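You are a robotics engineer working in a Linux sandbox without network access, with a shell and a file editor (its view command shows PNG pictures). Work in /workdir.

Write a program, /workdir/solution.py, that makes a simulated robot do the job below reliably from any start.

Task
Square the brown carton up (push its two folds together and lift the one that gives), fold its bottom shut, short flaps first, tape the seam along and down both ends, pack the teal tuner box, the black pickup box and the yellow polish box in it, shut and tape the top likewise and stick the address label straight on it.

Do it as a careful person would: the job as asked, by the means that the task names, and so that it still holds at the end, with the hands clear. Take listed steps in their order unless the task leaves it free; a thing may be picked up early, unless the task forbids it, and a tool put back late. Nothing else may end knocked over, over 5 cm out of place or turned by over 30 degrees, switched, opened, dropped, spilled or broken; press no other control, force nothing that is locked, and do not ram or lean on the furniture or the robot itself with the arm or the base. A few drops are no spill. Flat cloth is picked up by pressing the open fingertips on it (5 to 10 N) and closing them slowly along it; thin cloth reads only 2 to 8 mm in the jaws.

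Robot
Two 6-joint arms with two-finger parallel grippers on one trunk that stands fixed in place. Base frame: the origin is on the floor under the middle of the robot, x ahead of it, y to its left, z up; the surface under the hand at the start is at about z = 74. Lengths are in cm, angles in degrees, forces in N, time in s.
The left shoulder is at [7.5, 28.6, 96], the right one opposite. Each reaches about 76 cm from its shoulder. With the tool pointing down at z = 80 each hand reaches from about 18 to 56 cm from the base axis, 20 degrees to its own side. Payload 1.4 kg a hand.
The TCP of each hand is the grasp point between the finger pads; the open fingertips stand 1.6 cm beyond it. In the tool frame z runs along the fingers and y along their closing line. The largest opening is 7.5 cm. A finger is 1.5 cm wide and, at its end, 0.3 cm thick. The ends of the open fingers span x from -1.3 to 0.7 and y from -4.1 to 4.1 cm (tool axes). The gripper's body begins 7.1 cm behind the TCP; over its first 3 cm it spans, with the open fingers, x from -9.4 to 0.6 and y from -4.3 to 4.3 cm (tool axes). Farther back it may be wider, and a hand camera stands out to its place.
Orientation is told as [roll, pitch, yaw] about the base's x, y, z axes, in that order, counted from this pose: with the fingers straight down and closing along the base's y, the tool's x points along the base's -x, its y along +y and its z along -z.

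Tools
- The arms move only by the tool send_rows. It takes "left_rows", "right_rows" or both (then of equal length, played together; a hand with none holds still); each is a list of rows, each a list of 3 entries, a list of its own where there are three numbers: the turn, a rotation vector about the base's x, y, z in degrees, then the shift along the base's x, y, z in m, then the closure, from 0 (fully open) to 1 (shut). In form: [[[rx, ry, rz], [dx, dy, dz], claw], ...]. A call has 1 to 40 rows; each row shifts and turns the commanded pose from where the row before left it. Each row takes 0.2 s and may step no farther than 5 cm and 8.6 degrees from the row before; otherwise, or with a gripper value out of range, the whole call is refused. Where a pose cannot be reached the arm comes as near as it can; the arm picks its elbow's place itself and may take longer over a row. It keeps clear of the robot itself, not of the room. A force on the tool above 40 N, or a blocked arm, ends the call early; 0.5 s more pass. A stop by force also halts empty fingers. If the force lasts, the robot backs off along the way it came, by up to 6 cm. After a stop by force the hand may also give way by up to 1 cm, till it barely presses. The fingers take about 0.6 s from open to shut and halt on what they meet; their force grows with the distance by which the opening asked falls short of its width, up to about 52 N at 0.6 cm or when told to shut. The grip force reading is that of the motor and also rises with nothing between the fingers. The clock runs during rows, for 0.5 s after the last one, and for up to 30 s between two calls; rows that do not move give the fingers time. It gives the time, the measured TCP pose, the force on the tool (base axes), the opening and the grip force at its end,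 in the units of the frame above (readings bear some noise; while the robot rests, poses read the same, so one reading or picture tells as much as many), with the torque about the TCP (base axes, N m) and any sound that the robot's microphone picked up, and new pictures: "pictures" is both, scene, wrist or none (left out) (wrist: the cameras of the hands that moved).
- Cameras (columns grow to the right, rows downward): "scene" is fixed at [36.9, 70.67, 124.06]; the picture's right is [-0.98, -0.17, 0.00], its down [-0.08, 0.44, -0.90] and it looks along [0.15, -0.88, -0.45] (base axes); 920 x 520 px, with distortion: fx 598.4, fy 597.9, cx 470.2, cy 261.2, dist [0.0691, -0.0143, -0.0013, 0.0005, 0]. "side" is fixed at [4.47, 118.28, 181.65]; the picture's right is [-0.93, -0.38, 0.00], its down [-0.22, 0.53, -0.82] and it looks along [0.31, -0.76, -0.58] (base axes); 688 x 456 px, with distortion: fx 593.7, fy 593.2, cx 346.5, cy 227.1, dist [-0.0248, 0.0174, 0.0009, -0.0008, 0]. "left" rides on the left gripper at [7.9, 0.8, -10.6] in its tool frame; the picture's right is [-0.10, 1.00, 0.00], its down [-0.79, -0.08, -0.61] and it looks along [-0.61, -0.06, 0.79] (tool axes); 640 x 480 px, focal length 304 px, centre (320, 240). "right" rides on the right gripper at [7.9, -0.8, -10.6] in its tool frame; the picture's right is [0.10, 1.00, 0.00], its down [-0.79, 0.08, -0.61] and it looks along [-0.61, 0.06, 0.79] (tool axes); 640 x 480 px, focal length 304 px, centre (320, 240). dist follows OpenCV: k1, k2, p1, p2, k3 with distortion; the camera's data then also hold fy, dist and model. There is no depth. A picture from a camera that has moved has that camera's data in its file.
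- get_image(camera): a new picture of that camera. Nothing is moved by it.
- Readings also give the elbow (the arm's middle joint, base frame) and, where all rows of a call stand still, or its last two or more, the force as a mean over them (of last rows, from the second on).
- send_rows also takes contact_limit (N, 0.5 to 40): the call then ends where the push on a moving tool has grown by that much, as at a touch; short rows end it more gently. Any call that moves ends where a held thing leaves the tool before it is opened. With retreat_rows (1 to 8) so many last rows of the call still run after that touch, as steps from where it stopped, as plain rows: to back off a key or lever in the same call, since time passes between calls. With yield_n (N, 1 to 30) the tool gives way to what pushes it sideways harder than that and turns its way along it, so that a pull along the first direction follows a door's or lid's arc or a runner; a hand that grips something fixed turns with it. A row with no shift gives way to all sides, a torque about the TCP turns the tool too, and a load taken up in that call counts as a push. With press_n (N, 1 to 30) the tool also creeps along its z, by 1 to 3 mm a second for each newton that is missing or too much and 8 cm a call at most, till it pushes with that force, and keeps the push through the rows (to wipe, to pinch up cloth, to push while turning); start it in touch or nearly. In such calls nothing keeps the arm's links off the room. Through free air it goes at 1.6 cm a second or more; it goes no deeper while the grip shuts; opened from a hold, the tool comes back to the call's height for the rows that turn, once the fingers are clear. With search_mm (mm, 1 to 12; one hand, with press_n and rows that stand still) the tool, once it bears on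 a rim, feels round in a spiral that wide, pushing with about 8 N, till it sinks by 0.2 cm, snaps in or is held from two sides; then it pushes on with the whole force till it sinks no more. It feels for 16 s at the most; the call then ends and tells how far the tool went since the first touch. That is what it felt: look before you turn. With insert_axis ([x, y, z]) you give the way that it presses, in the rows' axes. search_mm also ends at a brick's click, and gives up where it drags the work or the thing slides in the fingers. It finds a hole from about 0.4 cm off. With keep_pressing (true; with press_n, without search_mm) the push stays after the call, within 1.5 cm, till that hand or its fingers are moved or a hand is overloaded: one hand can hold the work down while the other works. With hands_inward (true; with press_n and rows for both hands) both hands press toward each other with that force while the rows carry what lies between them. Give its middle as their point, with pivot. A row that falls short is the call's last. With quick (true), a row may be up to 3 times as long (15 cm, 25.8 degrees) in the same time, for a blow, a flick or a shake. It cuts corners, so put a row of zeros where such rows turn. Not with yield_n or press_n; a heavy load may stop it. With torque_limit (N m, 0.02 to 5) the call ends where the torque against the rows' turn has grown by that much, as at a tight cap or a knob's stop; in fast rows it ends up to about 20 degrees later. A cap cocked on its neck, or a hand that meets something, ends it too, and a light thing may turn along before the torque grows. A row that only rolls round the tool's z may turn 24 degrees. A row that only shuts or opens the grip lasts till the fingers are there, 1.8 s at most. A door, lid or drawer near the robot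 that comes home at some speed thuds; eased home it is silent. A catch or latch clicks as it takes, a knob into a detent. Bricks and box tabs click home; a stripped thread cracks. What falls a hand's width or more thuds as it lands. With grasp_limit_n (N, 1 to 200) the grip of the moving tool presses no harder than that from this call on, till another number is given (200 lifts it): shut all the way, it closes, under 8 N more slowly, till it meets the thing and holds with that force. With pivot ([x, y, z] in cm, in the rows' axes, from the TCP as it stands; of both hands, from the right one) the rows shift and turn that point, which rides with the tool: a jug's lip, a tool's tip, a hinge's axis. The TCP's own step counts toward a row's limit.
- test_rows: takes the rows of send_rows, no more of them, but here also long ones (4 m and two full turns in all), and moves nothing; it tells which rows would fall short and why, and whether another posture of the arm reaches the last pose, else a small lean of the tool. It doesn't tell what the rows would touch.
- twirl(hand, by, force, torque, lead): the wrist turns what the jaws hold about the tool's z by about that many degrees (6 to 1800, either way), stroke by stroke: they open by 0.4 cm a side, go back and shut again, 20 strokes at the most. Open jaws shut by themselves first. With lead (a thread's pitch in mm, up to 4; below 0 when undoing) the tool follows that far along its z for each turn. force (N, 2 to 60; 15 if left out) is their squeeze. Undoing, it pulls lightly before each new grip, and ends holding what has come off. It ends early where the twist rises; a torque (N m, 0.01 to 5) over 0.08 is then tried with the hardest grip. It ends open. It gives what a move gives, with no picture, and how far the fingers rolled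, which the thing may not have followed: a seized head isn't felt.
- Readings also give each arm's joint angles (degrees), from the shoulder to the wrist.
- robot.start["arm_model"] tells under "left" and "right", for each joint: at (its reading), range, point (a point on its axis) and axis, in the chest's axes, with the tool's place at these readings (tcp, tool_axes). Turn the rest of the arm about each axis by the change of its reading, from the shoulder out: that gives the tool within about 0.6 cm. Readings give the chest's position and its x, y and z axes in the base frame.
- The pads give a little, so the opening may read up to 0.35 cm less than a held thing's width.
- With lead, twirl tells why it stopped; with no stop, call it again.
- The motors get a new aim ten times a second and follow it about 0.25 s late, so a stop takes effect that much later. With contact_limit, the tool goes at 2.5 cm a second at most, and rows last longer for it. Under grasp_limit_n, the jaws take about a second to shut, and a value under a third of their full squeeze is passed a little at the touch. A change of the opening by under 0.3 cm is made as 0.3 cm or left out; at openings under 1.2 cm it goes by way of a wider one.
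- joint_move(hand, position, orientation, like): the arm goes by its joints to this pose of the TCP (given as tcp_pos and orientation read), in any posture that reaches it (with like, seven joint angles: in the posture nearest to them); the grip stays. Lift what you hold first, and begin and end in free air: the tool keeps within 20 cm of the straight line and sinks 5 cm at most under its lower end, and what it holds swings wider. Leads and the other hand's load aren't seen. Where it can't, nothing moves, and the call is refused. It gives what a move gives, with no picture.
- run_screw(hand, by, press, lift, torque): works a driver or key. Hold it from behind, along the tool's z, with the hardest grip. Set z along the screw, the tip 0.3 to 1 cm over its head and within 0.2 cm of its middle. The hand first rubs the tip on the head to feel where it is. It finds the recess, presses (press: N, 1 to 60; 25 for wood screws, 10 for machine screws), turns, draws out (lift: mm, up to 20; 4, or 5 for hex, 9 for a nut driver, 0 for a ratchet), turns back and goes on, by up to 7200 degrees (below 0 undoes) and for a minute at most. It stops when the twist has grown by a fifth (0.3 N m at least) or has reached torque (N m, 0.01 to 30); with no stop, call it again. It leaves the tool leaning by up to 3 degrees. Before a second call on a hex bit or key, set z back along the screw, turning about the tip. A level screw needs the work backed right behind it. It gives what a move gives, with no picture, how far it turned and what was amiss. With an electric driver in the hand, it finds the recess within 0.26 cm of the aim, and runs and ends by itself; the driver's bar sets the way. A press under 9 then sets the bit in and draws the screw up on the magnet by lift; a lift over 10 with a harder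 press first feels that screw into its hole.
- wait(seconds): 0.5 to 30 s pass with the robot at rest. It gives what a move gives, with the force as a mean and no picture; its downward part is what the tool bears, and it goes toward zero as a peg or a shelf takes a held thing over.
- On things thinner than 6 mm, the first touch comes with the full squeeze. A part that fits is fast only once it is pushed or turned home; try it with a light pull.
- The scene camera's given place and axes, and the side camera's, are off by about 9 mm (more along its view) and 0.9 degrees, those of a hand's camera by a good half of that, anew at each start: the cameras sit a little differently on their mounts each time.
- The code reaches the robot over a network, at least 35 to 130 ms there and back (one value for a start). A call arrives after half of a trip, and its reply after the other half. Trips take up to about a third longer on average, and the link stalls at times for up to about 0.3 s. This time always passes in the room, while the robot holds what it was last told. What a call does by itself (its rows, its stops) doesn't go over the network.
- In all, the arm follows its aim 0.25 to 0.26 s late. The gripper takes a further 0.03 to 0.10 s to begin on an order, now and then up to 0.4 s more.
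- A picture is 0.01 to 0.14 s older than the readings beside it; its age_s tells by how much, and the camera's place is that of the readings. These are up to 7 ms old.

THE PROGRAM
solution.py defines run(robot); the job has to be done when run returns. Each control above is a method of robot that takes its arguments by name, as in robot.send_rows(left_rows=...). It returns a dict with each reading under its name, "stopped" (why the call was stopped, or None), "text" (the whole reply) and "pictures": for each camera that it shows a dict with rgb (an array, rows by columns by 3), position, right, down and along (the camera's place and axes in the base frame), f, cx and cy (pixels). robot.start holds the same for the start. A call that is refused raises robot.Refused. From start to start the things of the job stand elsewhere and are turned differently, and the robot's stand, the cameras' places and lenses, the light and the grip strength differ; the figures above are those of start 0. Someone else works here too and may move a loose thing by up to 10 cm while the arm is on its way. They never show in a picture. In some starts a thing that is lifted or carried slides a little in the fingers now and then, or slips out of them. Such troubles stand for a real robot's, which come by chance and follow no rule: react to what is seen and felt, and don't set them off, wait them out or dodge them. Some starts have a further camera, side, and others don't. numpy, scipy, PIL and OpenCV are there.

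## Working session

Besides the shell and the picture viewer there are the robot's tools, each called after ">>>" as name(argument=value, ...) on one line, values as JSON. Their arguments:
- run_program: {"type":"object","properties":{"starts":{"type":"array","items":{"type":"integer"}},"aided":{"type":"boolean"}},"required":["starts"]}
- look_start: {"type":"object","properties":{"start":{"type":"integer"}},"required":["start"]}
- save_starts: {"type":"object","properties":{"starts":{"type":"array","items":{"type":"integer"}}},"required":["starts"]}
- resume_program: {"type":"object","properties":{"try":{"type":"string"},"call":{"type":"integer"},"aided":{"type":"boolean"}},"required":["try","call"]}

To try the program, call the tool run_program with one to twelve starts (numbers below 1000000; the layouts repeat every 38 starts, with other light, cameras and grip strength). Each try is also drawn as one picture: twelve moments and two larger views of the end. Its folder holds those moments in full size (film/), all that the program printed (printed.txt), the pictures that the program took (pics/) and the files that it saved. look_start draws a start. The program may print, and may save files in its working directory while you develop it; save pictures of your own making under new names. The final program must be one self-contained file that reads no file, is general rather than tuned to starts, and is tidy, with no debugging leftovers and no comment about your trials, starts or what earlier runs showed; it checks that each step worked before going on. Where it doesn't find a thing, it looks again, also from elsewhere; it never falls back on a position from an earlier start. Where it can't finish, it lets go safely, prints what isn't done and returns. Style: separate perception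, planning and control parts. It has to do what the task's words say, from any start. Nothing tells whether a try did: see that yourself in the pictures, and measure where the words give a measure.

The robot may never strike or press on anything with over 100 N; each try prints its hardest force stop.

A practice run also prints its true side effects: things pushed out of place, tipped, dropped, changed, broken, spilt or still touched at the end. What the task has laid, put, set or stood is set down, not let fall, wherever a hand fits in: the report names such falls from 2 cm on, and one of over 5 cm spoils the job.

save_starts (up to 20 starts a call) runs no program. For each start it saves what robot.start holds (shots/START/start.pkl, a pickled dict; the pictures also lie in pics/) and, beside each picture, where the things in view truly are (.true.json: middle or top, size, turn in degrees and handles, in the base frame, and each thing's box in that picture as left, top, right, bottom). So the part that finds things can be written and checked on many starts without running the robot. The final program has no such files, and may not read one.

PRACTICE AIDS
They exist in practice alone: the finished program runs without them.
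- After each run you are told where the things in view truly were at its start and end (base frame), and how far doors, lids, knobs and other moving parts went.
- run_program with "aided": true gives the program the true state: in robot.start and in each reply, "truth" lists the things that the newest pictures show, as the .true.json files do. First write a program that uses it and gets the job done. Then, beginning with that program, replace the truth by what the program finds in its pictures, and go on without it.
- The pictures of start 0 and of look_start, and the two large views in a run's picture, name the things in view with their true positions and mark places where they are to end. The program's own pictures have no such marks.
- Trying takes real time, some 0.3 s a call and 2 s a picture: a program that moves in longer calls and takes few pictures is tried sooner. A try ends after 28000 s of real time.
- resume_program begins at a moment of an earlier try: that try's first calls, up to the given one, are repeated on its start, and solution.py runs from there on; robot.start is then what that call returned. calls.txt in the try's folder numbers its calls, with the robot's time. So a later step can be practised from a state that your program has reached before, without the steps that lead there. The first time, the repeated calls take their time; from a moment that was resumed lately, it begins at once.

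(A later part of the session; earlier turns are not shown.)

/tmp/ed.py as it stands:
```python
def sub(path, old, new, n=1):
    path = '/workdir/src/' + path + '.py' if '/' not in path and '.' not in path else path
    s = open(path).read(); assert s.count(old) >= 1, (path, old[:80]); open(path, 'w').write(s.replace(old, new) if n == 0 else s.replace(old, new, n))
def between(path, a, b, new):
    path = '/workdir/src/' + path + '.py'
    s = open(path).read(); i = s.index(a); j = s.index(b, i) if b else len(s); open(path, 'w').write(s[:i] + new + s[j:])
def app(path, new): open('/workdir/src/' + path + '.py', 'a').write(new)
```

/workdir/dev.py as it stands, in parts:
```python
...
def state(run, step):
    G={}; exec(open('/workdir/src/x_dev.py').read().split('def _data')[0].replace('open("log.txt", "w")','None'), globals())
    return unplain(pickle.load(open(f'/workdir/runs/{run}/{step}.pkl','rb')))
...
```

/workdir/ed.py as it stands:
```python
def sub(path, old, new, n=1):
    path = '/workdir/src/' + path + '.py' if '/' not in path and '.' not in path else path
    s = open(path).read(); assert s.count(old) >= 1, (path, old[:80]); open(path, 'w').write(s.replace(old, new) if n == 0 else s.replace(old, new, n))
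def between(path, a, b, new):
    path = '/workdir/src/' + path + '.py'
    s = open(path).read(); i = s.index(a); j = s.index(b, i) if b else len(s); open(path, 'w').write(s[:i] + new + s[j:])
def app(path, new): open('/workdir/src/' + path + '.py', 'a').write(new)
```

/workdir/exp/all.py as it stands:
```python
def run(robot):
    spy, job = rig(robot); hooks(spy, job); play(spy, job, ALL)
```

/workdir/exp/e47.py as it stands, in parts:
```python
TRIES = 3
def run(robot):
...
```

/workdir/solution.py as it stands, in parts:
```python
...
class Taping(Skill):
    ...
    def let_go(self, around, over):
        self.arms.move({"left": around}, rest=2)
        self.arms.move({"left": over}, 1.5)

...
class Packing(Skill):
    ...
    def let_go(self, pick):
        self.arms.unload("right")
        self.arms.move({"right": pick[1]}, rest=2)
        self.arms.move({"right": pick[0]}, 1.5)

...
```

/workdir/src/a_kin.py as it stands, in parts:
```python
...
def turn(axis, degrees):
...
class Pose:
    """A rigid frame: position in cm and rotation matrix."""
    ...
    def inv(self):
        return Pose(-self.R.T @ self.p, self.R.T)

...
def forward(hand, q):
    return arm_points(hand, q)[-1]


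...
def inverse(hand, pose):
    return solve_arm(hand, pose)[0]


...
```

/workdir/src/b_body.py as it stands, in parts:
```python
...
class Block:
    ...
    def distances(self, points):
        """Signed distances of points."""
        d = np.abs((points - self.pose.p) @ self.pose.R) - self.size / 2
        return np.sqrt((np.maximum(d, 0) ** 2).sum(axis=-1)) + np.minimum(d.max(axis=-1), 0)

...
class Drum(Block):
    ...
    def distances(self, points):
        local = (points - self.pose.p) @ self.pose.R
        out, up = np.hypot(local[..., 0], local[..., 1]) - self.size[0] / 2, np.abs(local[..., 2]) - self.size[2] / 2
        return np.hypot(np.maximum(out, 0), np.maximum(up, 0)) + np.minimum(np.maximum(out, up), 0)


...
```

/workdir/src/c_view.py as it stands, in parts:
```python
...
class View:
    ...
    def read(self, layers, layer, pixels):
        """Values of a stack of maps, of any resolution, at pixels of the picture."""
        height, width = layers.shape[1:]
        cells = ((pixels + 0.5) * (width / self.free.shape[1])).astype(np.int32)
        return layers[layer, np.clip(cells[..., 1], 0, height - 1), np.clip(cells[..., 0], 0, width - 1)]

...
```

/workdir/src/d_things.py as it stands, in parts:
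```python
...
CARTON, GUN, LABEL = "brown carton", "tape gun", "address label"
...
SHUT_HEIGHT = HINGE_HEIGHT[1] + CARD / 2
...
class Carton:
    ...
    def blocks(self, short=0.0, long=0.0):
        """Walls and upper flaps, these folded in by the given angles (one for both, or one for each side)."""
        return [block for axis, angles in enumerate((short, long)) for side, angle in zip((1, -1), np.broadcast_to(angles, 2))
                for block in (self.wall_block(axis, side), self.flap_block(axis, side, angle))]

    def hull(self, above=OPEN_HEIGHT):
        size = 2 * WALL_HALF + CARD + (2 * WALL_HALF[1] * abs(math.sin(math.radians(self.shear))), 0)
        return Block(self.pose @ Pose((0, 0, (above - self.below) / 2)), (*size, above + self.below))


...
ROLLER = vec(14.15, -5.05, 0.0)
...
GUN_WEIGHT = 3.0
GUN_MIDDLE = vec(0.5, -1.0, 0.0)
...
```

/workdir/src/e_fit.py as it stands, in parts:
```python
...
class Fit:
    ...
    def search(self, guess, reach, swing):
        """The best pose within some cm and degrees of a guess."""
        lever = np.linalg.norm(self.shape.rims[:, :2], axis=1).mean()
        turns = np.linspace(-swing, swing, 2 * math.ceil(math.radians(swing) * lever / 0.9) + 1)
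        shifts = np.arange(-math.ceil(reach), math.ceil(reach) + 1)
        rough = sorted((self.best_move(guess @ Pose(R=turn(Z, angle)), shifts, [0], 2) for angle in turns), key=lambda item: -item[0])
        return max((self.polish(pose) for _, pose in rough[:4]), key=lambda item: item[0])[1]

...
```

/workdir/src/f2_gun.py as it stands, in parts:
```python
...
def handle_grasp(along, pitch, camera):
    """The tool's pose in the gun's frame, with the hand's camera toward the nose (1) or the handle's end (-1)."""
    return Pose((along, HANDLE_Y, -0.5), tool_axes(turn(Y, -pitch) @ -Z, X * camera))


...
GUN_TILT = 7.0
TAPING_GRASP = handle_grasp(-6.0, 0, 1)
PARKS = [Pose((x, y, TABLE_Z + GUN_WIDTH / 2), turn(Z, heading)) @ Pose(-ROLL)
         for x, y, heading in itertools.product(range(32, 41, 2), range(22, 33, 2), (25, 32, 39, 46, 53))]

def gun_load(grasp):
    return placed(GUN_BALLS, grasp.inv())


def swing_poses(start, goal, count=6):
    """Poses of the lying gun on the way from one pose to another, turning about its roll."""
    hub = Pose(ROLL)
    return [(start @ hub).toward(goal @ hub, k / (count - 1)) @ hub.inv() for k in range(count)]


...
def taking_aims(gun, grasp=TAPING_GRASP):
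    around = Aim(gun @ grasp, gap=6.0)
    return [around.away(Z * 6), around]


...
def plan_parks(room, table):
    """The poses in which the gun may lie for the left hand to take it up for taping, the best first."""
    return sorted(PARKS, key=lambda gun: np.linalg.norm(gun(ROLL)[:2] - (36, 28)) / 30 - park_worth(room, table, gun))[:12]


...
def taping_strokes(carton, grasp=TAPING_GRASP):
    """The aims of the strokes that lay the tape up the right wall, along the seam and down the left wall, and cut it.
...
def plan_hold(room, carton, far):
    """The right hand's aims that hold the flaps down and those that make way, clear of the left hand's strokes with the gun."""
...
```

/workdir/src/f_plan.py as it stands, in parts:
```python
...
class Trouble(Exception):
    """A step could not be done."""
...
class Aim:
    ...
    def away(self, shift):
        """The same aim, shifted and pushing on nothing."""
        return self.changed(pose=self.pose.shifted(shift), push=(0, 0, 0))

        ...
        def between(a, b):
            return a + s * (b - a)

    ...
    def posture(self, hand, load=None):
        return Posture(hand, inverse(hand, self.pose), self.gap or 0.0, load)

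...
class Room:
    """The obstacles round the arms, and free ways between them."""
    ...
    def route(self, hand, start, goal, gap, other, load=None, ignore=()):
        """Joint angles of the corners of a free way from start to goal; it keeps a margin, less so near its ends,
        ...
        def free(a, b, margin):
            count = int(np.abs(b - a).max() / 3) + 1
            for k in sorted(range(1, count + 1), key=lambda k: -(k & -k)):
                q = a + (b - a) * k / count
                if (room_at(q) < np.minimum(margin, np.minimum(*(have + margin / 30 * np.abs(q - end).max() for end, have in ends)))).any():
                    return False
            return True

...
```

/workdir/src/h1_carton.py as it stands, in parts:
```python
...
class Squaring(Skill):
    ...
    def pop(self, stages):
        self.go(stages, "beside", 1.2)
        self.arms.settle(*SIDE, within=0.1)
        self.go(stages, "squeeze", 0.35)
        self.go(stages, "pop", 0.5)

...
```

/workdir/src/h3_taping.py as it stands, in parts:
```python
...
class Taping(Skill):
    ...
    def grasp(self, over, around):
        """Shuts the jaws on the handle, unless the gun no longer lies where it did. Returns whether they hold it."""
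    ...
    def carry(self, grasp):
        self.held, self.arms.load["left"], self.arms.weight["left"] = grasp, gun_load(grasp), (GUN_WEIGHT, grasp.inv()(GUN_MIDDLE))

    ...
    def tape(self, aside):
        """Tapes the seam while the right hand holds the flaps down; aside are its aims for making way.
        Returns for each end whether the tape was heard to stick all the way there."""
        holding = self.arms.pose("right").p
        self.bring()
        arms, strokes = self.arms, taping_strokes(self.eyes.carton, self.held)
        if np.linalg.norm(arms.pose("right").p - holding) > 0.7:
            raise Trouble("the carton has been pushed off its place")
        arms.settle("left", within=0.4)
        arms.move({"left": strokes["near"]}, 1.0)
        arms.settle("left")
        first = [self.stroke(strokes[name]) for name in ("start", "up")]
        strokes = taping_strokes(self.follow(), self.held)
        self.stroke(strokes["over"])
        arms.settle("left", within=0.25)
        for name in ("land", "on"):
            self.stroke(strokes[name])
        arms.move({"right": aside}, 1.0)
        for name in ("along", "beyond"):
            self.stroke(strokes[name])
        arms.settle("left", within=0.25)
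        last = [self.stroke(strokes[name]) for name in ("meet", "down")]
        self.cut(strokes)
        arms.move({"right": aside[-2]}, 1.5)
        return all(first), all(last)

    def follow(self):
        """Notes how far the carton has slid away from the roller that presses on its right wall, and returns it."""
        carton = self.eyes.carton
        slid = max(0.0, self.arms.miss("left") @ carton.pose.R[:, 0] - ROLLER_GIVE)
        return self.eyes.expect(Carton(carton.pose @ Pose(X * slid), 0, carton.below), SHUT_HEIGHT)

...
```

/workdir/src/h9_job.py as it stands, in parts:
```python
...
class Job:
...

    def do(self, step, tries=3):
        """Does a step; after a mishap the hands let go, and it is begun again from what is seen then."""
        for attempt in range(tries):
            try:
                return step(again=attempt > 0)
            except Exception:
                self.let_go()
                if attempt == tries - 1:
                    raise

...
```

```bash
cd /workdir && cat > /tmp/t.py <<'E'
exec(open('/workdir/dev.py').read())
import time
SAG=Pose((0.5,0,1.0),turn(Y,-6))
print((TAPING_GRASP@SAG@TAPING_GRASP.inv())(ROLLER)-ROLLER)
cases=[('100_start135','tape'),('100_start142','tape'),('100_start142','tape2'),('100_start92','tape'),('100_start92','tape2'),('098_start148','tape'),('098_start148','tape2'),('100_start101','tape')]
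for run,step in cases[int(sys.argv[1])::2]:
    try: S=state(run,step)
    except Exception as e: print(run,e); continue
    room=Room(); room.blocks=S['room']['blocks']; table=S['eyes']['table']; c=S['eyes']['carton']
    hold,aside=plan_hold(room,c,48); room.blocks[CARTON]=[c.hull(SHUT_HEIGHT)]
    park=plan_parks(room,table)[0]; room.blocks.pop(GUN)
    a=taking_aims(park)[1].away(Z*7); b=taping_strokes(c)['near'][0]; other=hold[-1].posture('right')
    sagged=gun_load(TAPING_GRASP@SAG.inv())
    for name,load in (('plain',gun_load(TAPING_GRASP)),('wide',np.vstack([gun_load(TAPING_GRASP),sagged]))):
      out=[]
      for rep in range(3):
        used=[]; ex=Room.explore
        def spy(self,hand,s,g,free): used.append(free.keywords['margin']); return ex(self,hand,s,g,free)
        Room.explore=spy; t=time.time()
        try: way=[inverse('left',a.pose)]+room.route('left',inverse('left',a.pose),inverse('left',b.pose),2.2,other,load)
        except Trouble: way=None
        Room.explore=ex
        if way:
            qs=[p+(q-p)*s for p,q in zip(way,way[1:]) for s in np.linspace(0,1,15)]
            big=gun_load(TAPING_GRASP@Pose((1,0,1.6),turn(Y,-6)).inv())
            d=min((room.blocks[CARTON][0].distances(forward('left',q)(big[:,:3]))-big[:,3]).min() for q in qs)
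            out.append((used[-1],round(float(d),1),round(time.time()-t)))
        else: out.append(None)
      print(run,step,name,out)
E
(OMP_NUM_THREADS=1 python3 /tmp/t.py 0 >/tmp/o0 2>&1 & OMP_NUM_THREADS=1 python3 /tmp/t.py 1 >/tmp/o1 2>&1; wait); cat /tmp/o0 /tmp/o1
```

```text
[ 0.44  0.   -3.11]
100_start135 tape plain [(1.4, 0.2, 5), (1.4, -1.1, 3), (1.4, 0.4, 2)]
100_start135 tape wide [(1.4, 1.1, 4), (1.4, 2.3, 3), (1.4, 0.9, 2)]
100_start142 tape2 plain [(2.5, 1.9, 1), (2.5, 2.3, 2), (2.5, 2.3, 2)]
100_start142 tape2 wide [(2.5, 2.4, 2), (2.5, 2.1, 2), (2.5, 1.8, 0)]
100_start92 tape2 plain [(2.5, 0.1, 1), (2.5, 2.5, 0), (2.5, 0.4, 0)]
100_start92 tape2 wide [(2.5, 2.5, 0), (2.5, 2.5, 0), (2.5, 2.2, 1)]
098_start148 tape2 plain [(2.5, 2.0, 0), (2.5, 2.4, 1), (2.5, 2.3, 1)]
098_start148 tape2 wide [(2.5, 2.5, 1), (2.5, 2.5, 1), (2.5, 1.8, 0)]
[ 0.44  0.   -3.11]
100_start142 tape plain [(1.4, -0.4, 4), (1.4, 1.5, 4), (1.4, 1.1, 5)]
100_start142 tape wide [(1.4, 1.3, 4), (1.4, 1.2, 4), (1.4, 1.6, 4)]
100_start92 tape plain [(2.5, 2.9, 1), (2.5, 2.1, 2), (2.5, -0.8, 1)]
100_start92 tape wide [(2.5, 2.5, 1), (2.5, 1.8, 1), (2.5, 2.1, 1)]
098_start148 tape plain [(2.5, 1.9, 1), (2.5, -0.2, 2), (2.5, 2.9, 1)]
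098_start148 tape wide [(2.5, 1.9, 1), (2.5, 2.4, 3), (2.5, 2.6, 1)]
100_start101 tape plain [(2.5, 1.5, 1), (2.5, 2.2, 1), (2.5, -0.6, 1)]
100_start101 tape wide [(2.5, 2.0, 1), (2.5, 2.4, 1), (2.5, 2.3, 1)]
```

```bash
cd /workdir && cat > _p.py <<'E'
from ed import *
sub('f2_gun','''def swing_poses(''','''def carried_gun(grasp):
    """The space that the gun takes on the way, also if it sags in the jaws."""
    return np.vstack([gun_load(grasp), gun_load(grasp @ GUN_SAG.inv())])


def swing_poses(''')
sub('f2_gun','''TAPING_GRASP = handle_grasp(-6.0, 0, 1)
''','''TAPING_GRASP = handle_grasp(-6.0, 0, 1)
GUN_SAG = Pose((0.5, 0, 1.0), turn(Y, -6))
''')
sub('h3_taping','''        self.held, self.arms.load["left"], self.arms.weight["left"] = grasp, gun_load(grasp), (GUN_WEIGHT, grasp.inv()(GUN_MIDDLE))''',
'''        self.held, self.arms.load["left"] = grasp, carried_gun(grasp)
        self.arms.weight["left"] = GUN_WEIGHT, grasp.inv()(GUN_MIDDLE)''')
sub('h3_taping','''        strokes = taping_strokes(self.follow(), self.held)
''','''        if "rip" not in arms.sounds:
            raise Trouble("the tape does not stick to the wall")
        strokes = taping_strokes(self.follow(), self.held)
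''')
sub('h9_job','def do(self, step, tries=3):','def do(self, step, tries=4):')
sub('x_dev','TRIES = 3','TRIES = 4')
E
python3 _p.py; rm _p.py; for f in runs/09[5-9]*/log.txt runs/100*/log.txt; do awk -v f=$f '/slip \[/{k=0;r=0} /heard: .*rip/{r=1} /stroke miss/{k++; if(k==2 && !r) print f, NR}' $f; done; cat src/h1_carton.py | sed -n '/^class Squaring/,$p'
```

```text
runs/096_start59/log.txt 525
runs/098_start135/log.txt 213
runs/098_start135/log.txt 527
class Squaring(Skill):
    """Opens the flat carton to a square tube."""

    tip = FOLD_HEIGHT

    def go(self, stages, stage, pace, hands=tuple(SIDE)):
        """Goes through a stage, or as far as the card lets the hands; what came of it is seen afterwards."""
        with contextlib.suppress(Halted):
            self.arms.move({hand: stages[hand][stage] for hand in hands}, pace)

    def square(self):
        """Returns the frame of the front wall, on which the tube lies.

        The right fingertip has to meet the fold's narrow edge: above that it slips over, below it lifts the carton still flat.
        """
        for _ in range(5):
            stages, after = self.approach(self.tip)
            self.pop(stages)
            spread = self.spread()
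            if FOLD_GIVEN[0] < spread < FOLD_GIVEN[1]:
                self.open_out(stages)
                return after
            self.give_up(stages)
            self.tip += 0.17 if spread > FOLD_GIVEN[0] else -0.23
            if not 0.05 < self.tip < 1.3:
                self.tip = FOLD_HEIGHT + 0.15
        raise Trouble("its fold does not give")

    def pop(self, stages):
        self.go(stages, "beside", 1.2)
        self.arms.settle(*SIDE, within=0.1)
        self.go(stages, "squeeze", 0.35)
        self.go(stages, "pop", 0.5)

    def open_out(self, stages):
        self.go(stages, "raise", 0.7)
        self.go(stages, "shove", 0.9)
        self.go(stages, "leave", 2.0)
        self.go(stages, "bend", 1.0, ["right"])
        self.go(stages, "release", 1.0, ["right"])

    def true_up(self, middle):
        """Bends the tube, which lies about over a level frame, over again while it leans."""
        for tries_left in (3, 2, 1, 0):
            shear = self.eyes.tube(middle).shear
            if shear < SQUARE_ENOUGH:
                return
            if tries_left:
                middle = self.rebend(under_middle(self.eyes.frame, -shear), shear)
        raise Trouble("it does not stay square")

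    def rebend(self, flat, shear):
        """Bends the leaning tube on the frame of its front wall, with both hands if it leans far. Returns that frame afterwards."""
        arms = self.arms
        if shear > STILL_FLAT:
            self.eyes.note(CARTON, flat)
            return self.square()
        arms.rest("left")
        if shear > LEANS_FAR:
            stages, _, flat = plan_squaring(self.room, flat, 1, False, shear)
            for hand in ("right", "left"):
                arms.travel(hand, stages[hand]["above"][0])
            self.pop(stages)
            self.open_out(stages)
            return flat
        stages = plan_bending(self.room, flat, shear, arms.posture("left"))
        arms.travel("right", stages["again"][0])
        for stage in ("again", "bend", "release"):
            self.go({"right": stages}, stage, 1.0, ["right"])
        return flat

    def approach(self, tip):
        """Brings the fingertips over both folds; a carton that lies where the hands have no room is first dragged away from there."""
        arms, eyes = self.arms, self.eyes
        for attempt in range(7):
            found = eyes.places[CARTON]
            stages, flat, after = plan_squaring(self.room, found, tip, attempt < 4)
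            misplaced = found.gap(flat)[0] > 0.5
            if misplaced:
                stages = plan_drag(self.room, found, flat)
            for hand in SIDE:
                arms.travel(hand, stages[hand]["above"][0])
            if not eyes.stays(CARTON, *SIDE):
                continue
            if not misplaced:
                return stages, after
            for stage, pace in DRAG_PACES:
                self.go(stages, stage, pace)
            eyes.note(CARTON, flat)
            eyes.locate(CARTON, [arms.look(hand) for hand in SIDE])
        raise Trouble("it does not stay in its place")

    def give_up(self, stages):
        """Lowers a fold that has not given, or lets go of one that has slipped, and lifts both hands off."""
        arms, held = self.arms, stages["right"]["squeeze"][-1]
        if self.spread() > FOLD_GIVEN[1]:
            arms.move({"right": [held.changed(push=held.push / 2), stages["right"]["squeeze"][0]]}, 0.8)
        for hand in SIDE:
            arms.relax(hand)
        arms.move({hand: arms.aim[hand].away(Z * 6) for hand in SIDE}, 1.2)


class Carrying(Skill):
    """Moves the opened carton, by a flap or pressed between both hands."""

    def clamp(self, aims):
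        """Takes both hands through their aims at the end walls, as long as they hold the carton between them."""
        arms = self.arms

        def go(part, pace):
            arms.move({hand: aims[hand][part] for hand in SIDE}, pace)

        for hand in SIDE:
            arms.travel(hand, aims[hand][0])
        go(1, 1.2)
        arms.settle(*SIDE)
        go(slice(2, 4), 0.4)
        for k in range(4, len(aims["left"]) - 2, 2):
            if abs(self.spread() - 2 * END_FACE) < 1.8:
                go(slice(k, min(k + 2, len(aims["left"]) - 2)), 1.0)
        arms.move({hand: [aim.away(-unit(aim.push) * out) for out in (0, 2.5)] for hand, aim in arms.aim.items()}, 0.7)

    def stand_up(self, goal):
        """Sets the lying tube on its top end, as near to a level frame as can be."""
        arms, eyes = self.arms, self.eyes
        hand, stages, carton = plan_standing_up(self.room, eyes.carton, goal)
        arms.rest(OTHER[hand])
        arms.travel(hand, stages["near"][0])
        arms.move({hand: stages["about"]}, 1.2)
        arms.settle(hand)
        arms.move({hand: stages["hook"][0]}, 0.5, rest=2, grasp_limit_n=FULL_GRIP)
        arms.move({hand: stages["hook"][1:]}, 1.0)
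        arms.grip(hand, 0.0)
        self.set_down(hand, stages, carton)

    def set_down(self, hand, stages, carton):
        """Carries the carton by the flap that a hand holds, lets it down and looks at it."""
        arms = self.arms
        arms.move({hand: stages["carry"]}, 1.2)
        arms.settle(hand)
        arms.move({hand: stages["down"]}, 0.7)
        arms.grip(hand, stages["off"][0].gap)
        arms.move({hand: stages["off"]}, 1.5)
        self.eyes.expect(carton)
        self.eyes.standing(SHORT_BENT if self.eyes.flaps[0].min() > BENT else UPRIGHT)

    def shift(self, goal):
        """Brings the standing carton to a level frame, hanging from one of its upper flaps."""
        arms, eyes = self.arms, self.eyes
        for attempt in range(4):
            cartons = free_places(self.room, eyes.carton.ground, goal, eyes.carton.below)
            shift, spin = eyes.carton.pose.gap(cartons[0].pose)
            if shift < 1.2 + attempt * 0.7 and spin < 3 + attempt:
                return
            hand, stages, carton = plan_shift(self.room, eyes.carton, cartons[:-1])
            arms.rest(OTHER[hand])
            arms.travel(hand, stages["near"][0])
            arms.move({hand: stages["about"]}, 1.2)
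            arms.settle(hand)
            arms.grip(hand, 0.0, grasp_limit_n=FULL_GRIP)
            self.set_down(hand, stages, carton)

    def swivel(self, spin, *states):
        """Turns the standing carton on the spot."""
        arms, eyes = self.arms, self.eyes
        aims, carton = plan_swivel(self.room, eyes.carton, spin, flap_height(eyes.flaps[1].min()))
        for hand in SIDE:
            arms.travel(hand, aims[hand][0])
        arms.settle(*SIDE)
        arms.move({hand: aims[hand][1:] for hand in SIDE}, 0.6)
        eyes.expect(carton)
        eyes.standing(*states)

    def take(self, plan, goal, *states):
        """Carries the carton between both hands by a plan; one that stands where they have no room to take it is turned first."""
        for _ in range(3):
            try:
                aims, carton = plan(self.room, self.eyes.carton, goal)
            except Trouble:
                spin = wrap(goal.yaw + 4 - self.eyes.carton.pose.yaw, 180)
                self.swivel(np.clip(abs(spin), 7, 25) * (-1 if spin < -4 else 1), *states)
            else:
                self.clamp(aims)
                return self.eyes.expect(carton)
        raise Trouble("the hands have no room to take the carton")

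    def lift_to(self, goal, *states):
        """Brings the carton back to a level frame if it has been pushed off it, as far as there is room for that."""
        shift, spin = self.eyes.carton.ground.gap(goal)
        if (shift > 2.5 or spin > 5) and len(free_places(self.room, self.eyes.carton.ground, goal, self.eyes.carton.below)) > 1:
            self.take(plan_lift, goal, *states)
            self.eyes.standing(*states)

    def turn_over(self, goal):
        """Turns the carton from its open top, or from its side, on to its shut bottom, at a level frame."""
        eyes = self.eyes
        if eyes.carton.stands:
            self.take(plan_turning_over, goal, SHUT)
        else:
            aims, carton = plan_righting(self.room, eyes.carton, goal)
            self.clamp(aims)
            eyes.expect(carton)
        if not eyes.inspect(TURNING_FORMS, eyes.carton.ground).upright:
            raise Trouble("it has not turned over")
```

```bash
cd /workdir && cat > _p.py <<'E'
from ed import *
between('h9_job','    def do(self, step','    def let_go(self)','''    def do(self, step, tries=4):
        """Does a step; after a mishap the hands let go, and it is begun again from what is seen then."""
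        for attempt in range(tries):
            try:
                return step(again=attempt > 0)
            except Exception as trouble:
                self.let_go()
                if attempt == tries - 1:
                    raise
                print(f"Beginning a step again: {trouble}.")

''')
E
python3 _p.py; rm _p.py
cat > f.sh <<'E'
#!/bin/bash
# the final, tidy build
cd /workdir; ./build.sh src/a_kin.py src/b_body.py src/c_calib.py src/c_view.py src/d_things.py src/e_fit.py src/e_things.py src/f_plan.py src/f2_*.py src/g_ctl.py src/g_eyes.py src/h[0-9]_*.py
E
chmod +x f.sh; ./f.sh; wc solution.py; sed -n 1,32p solution.py; grep -n "#" solution.py | cut -c1-140; python3 - <<'E'
import ast,re,collections
s=open('/workdir/solution.py').read(); t=ast.parse(s)
cnt=collections.Counter(re.findall(r'[A-Za-z_]\w*',s))
for n in ast.walk(t):
    if isinstance(n,(ast.FunctionDef,ast.ClassDef)) and cnt[n.name]<2 and not n.name.startswith('__'): print('unused',n.name)
for n in t.body:
    if isinstance(n,ast.Assign):
        for x in ast.walk(n.targets[0]):
            if isinstance(x,ast.Name) and cnt[x.id]<2: print('unused const',x.id)
    if isinstance(n,(ast.Import,ast.ImportFrom)):
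        for a in n.names:
            if cnt[(a.asname or a.name).split('.')[0]]<2: print('unused import',a.name)
names=[n.name for n in t.body if isinstance(n,(ast.FunctionDef,ast.ClassDef))]+[x.id for n in t.body if isinstance(n,ast.Assign) for x in ast.walk(n.targets[0]) if isinstance(x,ast.Name)]
print('dups',[k for k,v in collections.Counter(names).items() if v>1])
print('long',[(i+1,len(l)) for i,l in enumerate(s.split('\n')) if len(l)>145])
print([l for l in s.split('\n') if re.search(r'truth|open\(|pickle|trial|debug|start \d|earlier run',l)])
E
```

```text
  3184  19716 160429 solution.py
import contextlib
import functools
import itertools
import math
import numpy as np
import cv2
from scipy.spatial.distance import cdist
from scipy.spatial.transform import Rotation
from scipy.optimize import least_squares, minimize

# ---------------------------------------------------------------- geometry

X, Y, Z = np.eye(3)
TABLE_Z = 74.0
TOOL_DOWN = np.diag([-1.0, 1.0, -1.0])


def vec(*values):
    return np.array(values, float)


def unit(v):
    return np.asarray(v, float) / np.linalg.norm(v)


def turn(axis, degrees):
    x, y, z = axis
    n = math.sqrt(x * x + y * y + z * z)
    x, y, z = x / n, y / n, z / n
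    c, s = math.cos(math.radians(degrees)), math.sin(math.radians(degrees))
    k = 1 - c
    return np.array([[c + x * x * k, x * y * k - z * s, x * z * k + y * s],
11:# ---------------------------------------------------------------- geometry
103:# ---------------------------------------------------------------- arm kinematics
162:# ---------------------------------------------------------------- the robot's shape
256:# ---------------------------------------------------------------- perception: the arms' own errors
439:# ---------------------------------------------------------------- perception: pictures
540:# ---------------------------------------------------------------- the things' shapes
657:# ---------------------------------------------------------------- perception: fitting shapes to pictures
765:# ---------------------------------------------------------------- perception: how the things look, and where they lie
986:# ---------------------------------------------------------------- planning: room for the arms
1205:# ---------------------------------------------------------------- planning: squaring the carton
1330:# ---------------------------------------------------------------- planning: the boxes and the label
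1486:# ---------------------------------------------------------------- planning: carrying the carton between both hands
1656:# ---------------------------------------------------------------- planning: folding the flaps
1793:# ---------------------------------------------------------------- planning: the tape gun
1958:# ---------------------------------------------------------------- control: moving the arms
2182:# ---------------------------------------------------------------- control: looking
2360:# ---------------------------------------------------------------- control: squaring and carrying the carton
2597:# ---------------------------------------------------------------- control: folding the flaps
2694:# ---------------------------------------------------------------- control: the tape gun
2867:# ---------------------------------------------------------------- control: the boxes and the label
3052:# ---------------------------------------------------------------- the job
unused to_rpy
unused advanced
unused felt
unused import least_squares
dups []
long [(961, 148), (1237, 148), (1250, 155), (1569, 148), (1586, 158), (1598, 147), (2249, 151), (2688, 157)]
[]
```

```bash
cd /workdir && cat f.sh b.sh && grep -n "to_rpy\|advanced\|\.felt\|def felt\|strain\|least_squares" -r src/*.py dev.py exp/e41.py exp/all.py mock*.py 2>/dev/null | head -50; awk 'length>145{print FILENAME": "FNR": "length}' src/*.py
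```

```text
#!/bin/bash
# the final, tidy build
cd /workdir; ./build.sh src/a_kin.py src/b_body.py src/c_calib.py src/c_view.py src/d_things.py src/e_fit.py src/e_things.py src/f_plan.py src/f2_*.py src/g_ctl.py src/g_eyes.py src/h[0-9]_*.py
#!/bin/bash
cd /workdir; ./build.sh src/a_kin.py src/b_body.py src/c_calib.py src/c_view.py src/d_things.py src/e_fit.py src/e_things.py src/f_plan.py src/f2_*.py src/g_ctl.py src/g_eyes.py src/h[0-9]_*.py src/x_dev.py "$@"
src/a_kin.py:9:from scipy.optimize import least_squares, minimize
src/a_kin.py:49:def to_rpy(R):
src/a_kin.py:84:    def advanced(self, d):
src/g_ctl.py:194:    def strain(self, hand):
src/g_ctl.py:199:    def felt(self, hand):
src/g_ctl.py:203:        return np.linalg.lstsq((np.array(give) / JOINT_LAG).T, self.strain(hand) / JOINT_LAG, rcond=None)[0]
dev.py:124:    from scipy.optimize import least_squares
dev.py:129:    s=least_squares(res,np.zeros(3)); return Pose(c,from_rotvec(s.x)@guess.R), s.cost
exp/e41.py:13:    watch(Taping, "stroke", lambda s, r, aims, **k: (log("   stroke miss", s.eyes.carton.pose.R.T @ s.arms.miss("left"), "R", s.eyes.carton.pose.R.T @ s.arms.miss("right"), "felt", s.eyes.carton.pose.R.T @ s.arms.felt("left")), spy.state() if DETAIL else 0))
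mock.py:8:    Pose, from_rpy, to_rpy, from_rotvec, inverse, Block = (G[k] for k in 'Pose from_rpy to_rpy from_rotvec inverse Block'.split())
mock.py:24:                s.r.update({h + '_tcp_pos': list(s.P[h].p), h + '_orientation': list(to_rpy(s.P[h].R)), h + '_joint angles': list(np.insert(inverse(h, s.P[h]), 2, 0)), h + '_finger_gap': round(7.5 * (1 - c), 2)})
src/e_things.py: 199: 148
src/f2_asquare.py: 35: 148
src/f2_asquare.py: 48: 155
src/f2_clamp.py: 86: 148
src/f2_clamp.py: 103: 158
src/f2_clamp.py: 115: 147
src/g_eyes.py: 70: 151
src/h2_folding.py: 94: 157
src/x_dev.py: 21: 218
src/x_dev.py: 22: 146
src/x_dev.py: 43: 174
src/x_dev.py: 54: 152
src/x_dev.py: 55: 168
src/x_dev.py: 69: 148
src/x_dev.py: 73: 169
src/x_dev.py: 76: 152
src/x_dev.py: 77: 156
src/x_dev.py: 81: 158
src/x_dev.py: 83: 159
src/x_dev.py: 84: 150
src/x_dev.py: 90: 162
src/x_dev.py: 92: 175
src/x_dev.py: 97: 150
src/x_dev.py: 108: 166
```

```bash
cd /workdir && ls && cat m.sh && cat exp/e41.py && cat exp/all.py && sed -n 1,40p src/a_kin.py
```

```text
__pycache__
b.sh
bak
build.sh
cover.sh
crop.py
cv.sh
dev.py
ed.py
exp
f.sh
inhand.pkl
l.sh
last.sh
lg.sh
log.txt
lt.sh
m.sh
mock.py
mock_more.py
mont.py
pics
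q.sh
runs
shots
solution.py
src
start0
tools_summary.py
#!/bin/bash
# mock on two cores: m.sh [layouts...]
cd /workdir; export OMP_NUM_THREADS=1
if [ $# = 0 ]; then A=h0; B=h1; else A=""; B=""; k=0; for i in "$@"; do if [ $((k%2)) = 0 ]; then A="$A $i"; else B="$B $i"; fi; k=$((k+1)); done; fi
M=a python3 mock.py $A > /tmp/a.txt 2>&1 &
if [ -n "$B" ]; then M=b python3 mock.py $B > /tmp/b.txt 2>&1; else : > /tmp/b.txt; fi; wait
cat /tmp/a.txt /tmp/b.txt | grep -v "^trouble in\|^all done" | sed 's/all done//; s/trouble in \([a-z_0-9]*\) .*/\1/' | tr -d '"' | sed -z 's/\n    robot time/ t/g' | cut -c1-260
ALL = "look_round square_up stand_up fold tape turn_over pack fold2 tape2 label tidy_up"
DETAIL = False
def hooks(spy, job):
    watch(Squaring, "spread", lambda s, r: (log("   spread", r), spy.state()))
    watch_fn("plan_clamp", lambda r, t, *a: log("   clamp", *[np.round(10 * unit(a[3].push) @ a[3].pose.R) for a in r[0].values()], "->", r[1].pose.p[:2], round(r[1].pose.yaw), "cpu", t))
    watch_fn("plan_shift", lambda r, t, room, c, places: log("   shift", r[0], c.pose.p[:2], round(c.pose.yaw), "->", r[2].pose.p[:2], round(r[2].pose.yaw), "tool z", r[1]["about"][0].pose.R[:, 2], "cpu", t))
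    watch_fn("plan_standing_up", lambda r, t, room, c, goal: log("   rear", r[0], c.pose.p[:2], round(c.pose.yaw + 180), "->", r[2].pose.p[:2], round(r[2].pose.yaw), "tool z", r[1]["about"][0].pose.R[:, 2], "cpu", t))
    watch_fn("plan_swing", lambda r, t, *a: r and log("   swing", r[1](ROLL)[:2], round(r[1].yaw), "cpu", t))
    watch_fn("rank_hold", lambda r, t, room, c, far: r[1] and sys._getframe(2).f_code.co_name == "plan_hold" and log("   hold ease", r[0], "lean", round(math.degrees(math.acos(-r[1][-2].pose.R[2, 2])))))
    watch_fn("plan_work_place", lambda r, t, *a: log("   bench", r.p[:2], round(r.yaw), "cpu", t))
    for name in ("span", "far_flap", "near_flap", "hold_down"):
        watch(Folding, name, lambda s, r, *a, name=name: (log("   after", name, *[s.arms.miss(h) for h in SIDE]), spy.state()))
    watch(Taping, "stroke", lambda s, r, aims, **k: (log("   stroke miss", s.eyes.carton.pose.R.T @ s.arms.miss("left"), "R", s.eyes.carton.pose.R.T @ s.arms.miss("right"), "felt", s.eyes.carton.pose.R.T @ s.arms.felt("left")), spy.state() if DETAIL else 0))
    watch(Packing, "put_in", lambda s, r, name, aims: name in spy.truth and log("   in carton", name, s.eyes.carton.pose.inv()(spy.truth[name]["centre"] + spy.offset), spy.truth[name].get("tilt")))
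    def label(s, r, *a):
        spy.get_image(camera="scene"); t = spy.truth.get("address label"); K = s.eyes.carton.pose
        if t: log("   label", K.inv()(t["centre"] + spy.offset), wrap(t["yaw"] + 90 - K.yaw, 180), t.get("tilt"))
    for name in ("peel", "lay", "press"): watch(Labelling, name, label)
def run(robot):
    spy, job = rig(robot); hooks(spy, job); play(spy, job, ALL)
import contextlib
import functools
import itertools
import math
import numpy as np
import cv2
from scipy.spatial.distance import cdist
from scipy.spatial.transform import Rotation
from scipy.optimize import least_squares, minimize

# ---------------------------------------------------------------- geometry

X, Y, Z = np.eye(3)
TABLE_Z = 74.0
TOOL_DOWN = np.diag([-1.0, 1.0, -1.0])


def vec(*values):
    return np.array(values, float)


def unit(v):
    return np.asarray(v, float) / np.linalg.norm(v)


def turn(axis, degrees):
    x, y, z = axis
    n = math.sqrt(x * x + y * y + z * z)
    x, y, z = x / n, y / n, z / n
    c, s = math.cos(math.radians(degrees)), math.sin(math.radians(degrees))
    k = 1 - c
    return np.array([[c + x * x * k, x * y * k - z * s, x * z * k + y * s],
                     [x * y * k + z * s, c + y * y * k, y * z * k - x * s],
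                     [x * z * k - y * s, y * z * k + x * s, c + z * z * k]])


def rotvec(R):
    return Rotation.from_matrix(R).as_rotvec(degrees=True)
```

```bash
cd /workdir && sed -n 40,100p src/a_kin.py; sed -n 180,210p src/g_ctl.py; for p in "e_things.py 199" "f2_asquare.py 35" "f2_asquare.py 48" "f2_clamp.py 86" "f2_clamp.py 103" "f2_clamp.py 115" "g_eyes.py 70" "h2_folding.py 94"; do set -- $p; echo "--- $p"; sed -n "$2p" src/$1; done; cat ed.py; sed -n 1,20p src/x_dev.py; grep -n "JOINT_LAG\|least_squares" src/*.py
```

```text
def from_rotvec(v):
    return Rotation.from_rotvec(v, degrees=True).as_matrix()


def from_rpy(rpy):
    return Rotation.from_euler("xyz", rpy, degrees=True).as_matrix() @ TOOL_DOWN


def to_rpy(R):
    return Rotation.from_matrix(R @ TOOL_DOWN).as_euler("xyz", degrees=True)


def tool_axes(along, camera_side):
    """Tool orientation with the fingers along one direction and the camera toward another."""
    z = unit(along)
    x = unit(camera_side - z * np.dot(camera_side, z))
    return np.column_stack([x, np.cross(z, x), z])


def wrap(degrees, period=360.0):
    return (degrees + period / 2) % period - period / 2


class Pose:
    """A rigid frame: position in cm and rotation matrix."""

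    def __init__(self, p=(0, 0, 0), R=None):
        self.p = np.array(p, float)
        self.R = np.eye(3) if R is None else np.array(R, float)

    def __matmul__(self, other):
        return Pose(self.p + self.R @ other.p, self.R @ other.R)

    def __call__(self, *points):
        pts = np.asarray(points[0] if len(points) == 1 else points, float)
        return pts @ self.R.T + self.p

    def inv(self):
        return Pose(-self.R.T @ self.p, self.R.T)

    def shifted(self, d):
        return Pose(self.p + d, self.R)

    def advanced(self, d):
        return Pose(self.p + self.R[:, 2] * d, self.R)

    def turned(self, axis, degrees, about=None):
        T = turn(axis, degrees)
        about = self.p if about is None else about
        return Pose(about + T @ (self.p - about), T @ self.R)

    def toward(self, other, s):
        return Pose(self.p + s * (other.p - self.p), from_rotvec(s * rotvec(other.R @ self.R.T)) @ self.R)

    def gap(self, other):
        return np.linalg.norm(self.p - other.p), np.linalg.norm(rotvec(other.R @ self.R.T))

    @property
    def yaw(self):
        return math.degrees(math.atan2(self.R[1, 0], self.R[0, 0]))
        for goal in sorted(goals, key=lambda goal: -min(1.5, self.room.ease(hand, goal, other, self.load[hand], [CARTON])))[:3]:
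            with contextlib.suppress(Halted):
                return self.move({hand: goal}, 1.5)

    def place(self, hand):
        return self.pose(hand)(self.aim[hand].point)

    def miss(self, hand):
        return self.place(hand) - self.aim[hand].place

    def relax(self, hand):
        """Stops a hand's push, where it is."""
        self.move({hand: self.aim[hand].away(self.miss(hand))}, 1.0)

    def strain(self, hand):
        q = self.readings(hand)
        carried = np.degrees(self.carrying(hand, q) / JOINT_STIFFNESS)
        return inverse(hand, self.command[hand]) - q - carried - self.trim[hand] - self.lag[hand] + JOINT_DROOP

    def felt(self, hand):
        """The force with which the tool pushes, from how far the joints give way."""
        q = self.readings(hand)
        give = [np.degrees(joint_torques(hand, q, axis, forward(hand, q)(self.aim[hand].point)) / JOINT_STIFFNESS) for axis in (X, Y, Z)]
        return np.linalg.lstsq((np.array(give) / JOINT_LAG).T, self.strain(hand) / JOINT_LAG, rcond=None)[0]

    def stray(self, hand):
        """By how much a hand misses its aim, other than along its push."""
        miss, push = self.miss(hand), self.aim[hand].push
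        return miss - push * (push @ miss) / max(push @ push, 1e-6)

    def settle(self, *hands, within=0.15):
--- e_things.py 199
        _, pose, shear = max(((*fit(build, near, flaps).polish(pose, ((0, 0.25), (0, 0.1))), near) for near in {shear, shear - step, shear + step}),
--- f2_asquare.py 35
    return {hand: room.choose(hand, options(hand, x), ignore=(CARTON, "table"), least=0.0, enough=2.0) for hand, x in (("left", -5), ("right", 21))}
--- f2_asquare.py 48
            "shove": [aim(0.2, 2.2, 35, 8, share=0.36), aim(-0.2, 1.7, 39, 8, share=0.72), aim(-0.3, 1.1, 43, 8, share=1), aim(-0.3, 0.7, 43, 8, share=1)],
--- f2_clamp.py 86
    for cost, spin, back, aside in sorted((abs(wrap(spin, 180)) / 60 - back / 8 + abs(aside) / 8, spin, back, aside) for spin, back, aside in ends):
--- f2_clamp.py 103
    return plan_clamp(room, [([level(carton.pose.toward(there.pose, share), 0, height + lift) for share, lift in ((0, 0), (0, 1.2), (1, 1.2), (1, 0))], there)
--- f2_clamp.py 115
        yield abs(lean - 45) / 50 + abs(swing) / 60, [aim(0, 2.2), aim(0, 0.3)] + [aim(share, 0, 2) for share in (0, 0.35, 0.7, 1)] + [aim(1, 2.5)]
--- g_eyes.py 70
        aims = self.room.choose(hand, sorted(options, key=lambda option: option[0]), arms.posture(OTHER[hand]), arms.load[hand], least=2.0, enough=2.6)
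--- h2_folding.py 94
        if arms.miss("right")[2] > 1.2 or np.linalg.norm(arms.miss("right")) > 2.4 or shift > 1.5 or spin > 6 or not taped and self.eyes.flaps[1].min() < 65:
def sub(path, old, new, n=1):
    path = '/workdir/src/' + path + '.py' if '/' not in path and '.' not in path else path
    s = open(path).read(); assert s.count(old) >= 1, (path, old[:80]); open(path, 'w').write(s.replace(old, new) if n == 0 else s.replace(old, new, n))
def between(path, a, b, new):
    path = '/workdir/src/' + path + '.py'
    s = open(path).read(); i = s.index(a); j = s.index(b, i) if b else len(s); open(path, 'w').write(s[:i] + new + s[j:])
def app(path, new): open('/workdir/src/' + path + '.py', 'a').write(new)


# ---- development helpers (not part of the final program)
import resource, time, pickle, os, sys, traceback
np.set_printoptions(precision=1, suppress=True, linewidth=200)
_LOG = open("log.txt", "w")
def log(*a):
    print(*[round(float(x), 2) if isinstance(x, (float, np.floating)) else x for x in a], file=_LOG, flush=True)
_KINDS = {c.__name__: c for c in (Pose, Block, Drum, Aim, ArmModel, Carton)}
def plain(o):
    if type(o).__name__ in _KINDS: return {"__k": type(o).__name__, **{k: plain(v) for k, v in vars(o).items()}}
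    if isinstance(o, dict): return {k: plain(v) for k, v in o.items()}
    if isinstance(o, (list, tuple)): return type(o)(plain(v) for v in o)
    return o
def unplain(o):
    if isinstance(o, dict) and "__k" in o:
        r = object.__new__(_KINDS[o["__k"]]); vars(r).update({k: unplain(v) for k, v in o.items() if k != "__k"}); return r
    if isinstance(o, dict): return {k: unplain(v) for k, v in o.items()}
    if isinstance(o, (list, tuple)): return type(o)(unplain(v) for v in o)
    return o
src/a_kin.py:9:from scipy.optimize import least_squares, minimize
src/g_ctl.py:6:JOINT_LAG = vec(0.07, 0.12, 0.08, 0.33, 0.27, 0.32)
src/g_ctl.py:68:            self.lag[hand], last = np.clip(self.lag[hand] + q - last, -JOINT_LAG, JOINT_LAG), q
src/g_ctl.py:203:        return np.linalg.lstsq((np.array(give) / JOINT_LAG).T, self.strain(hand) / JOINT_LAG, rcond=None)[0]
```

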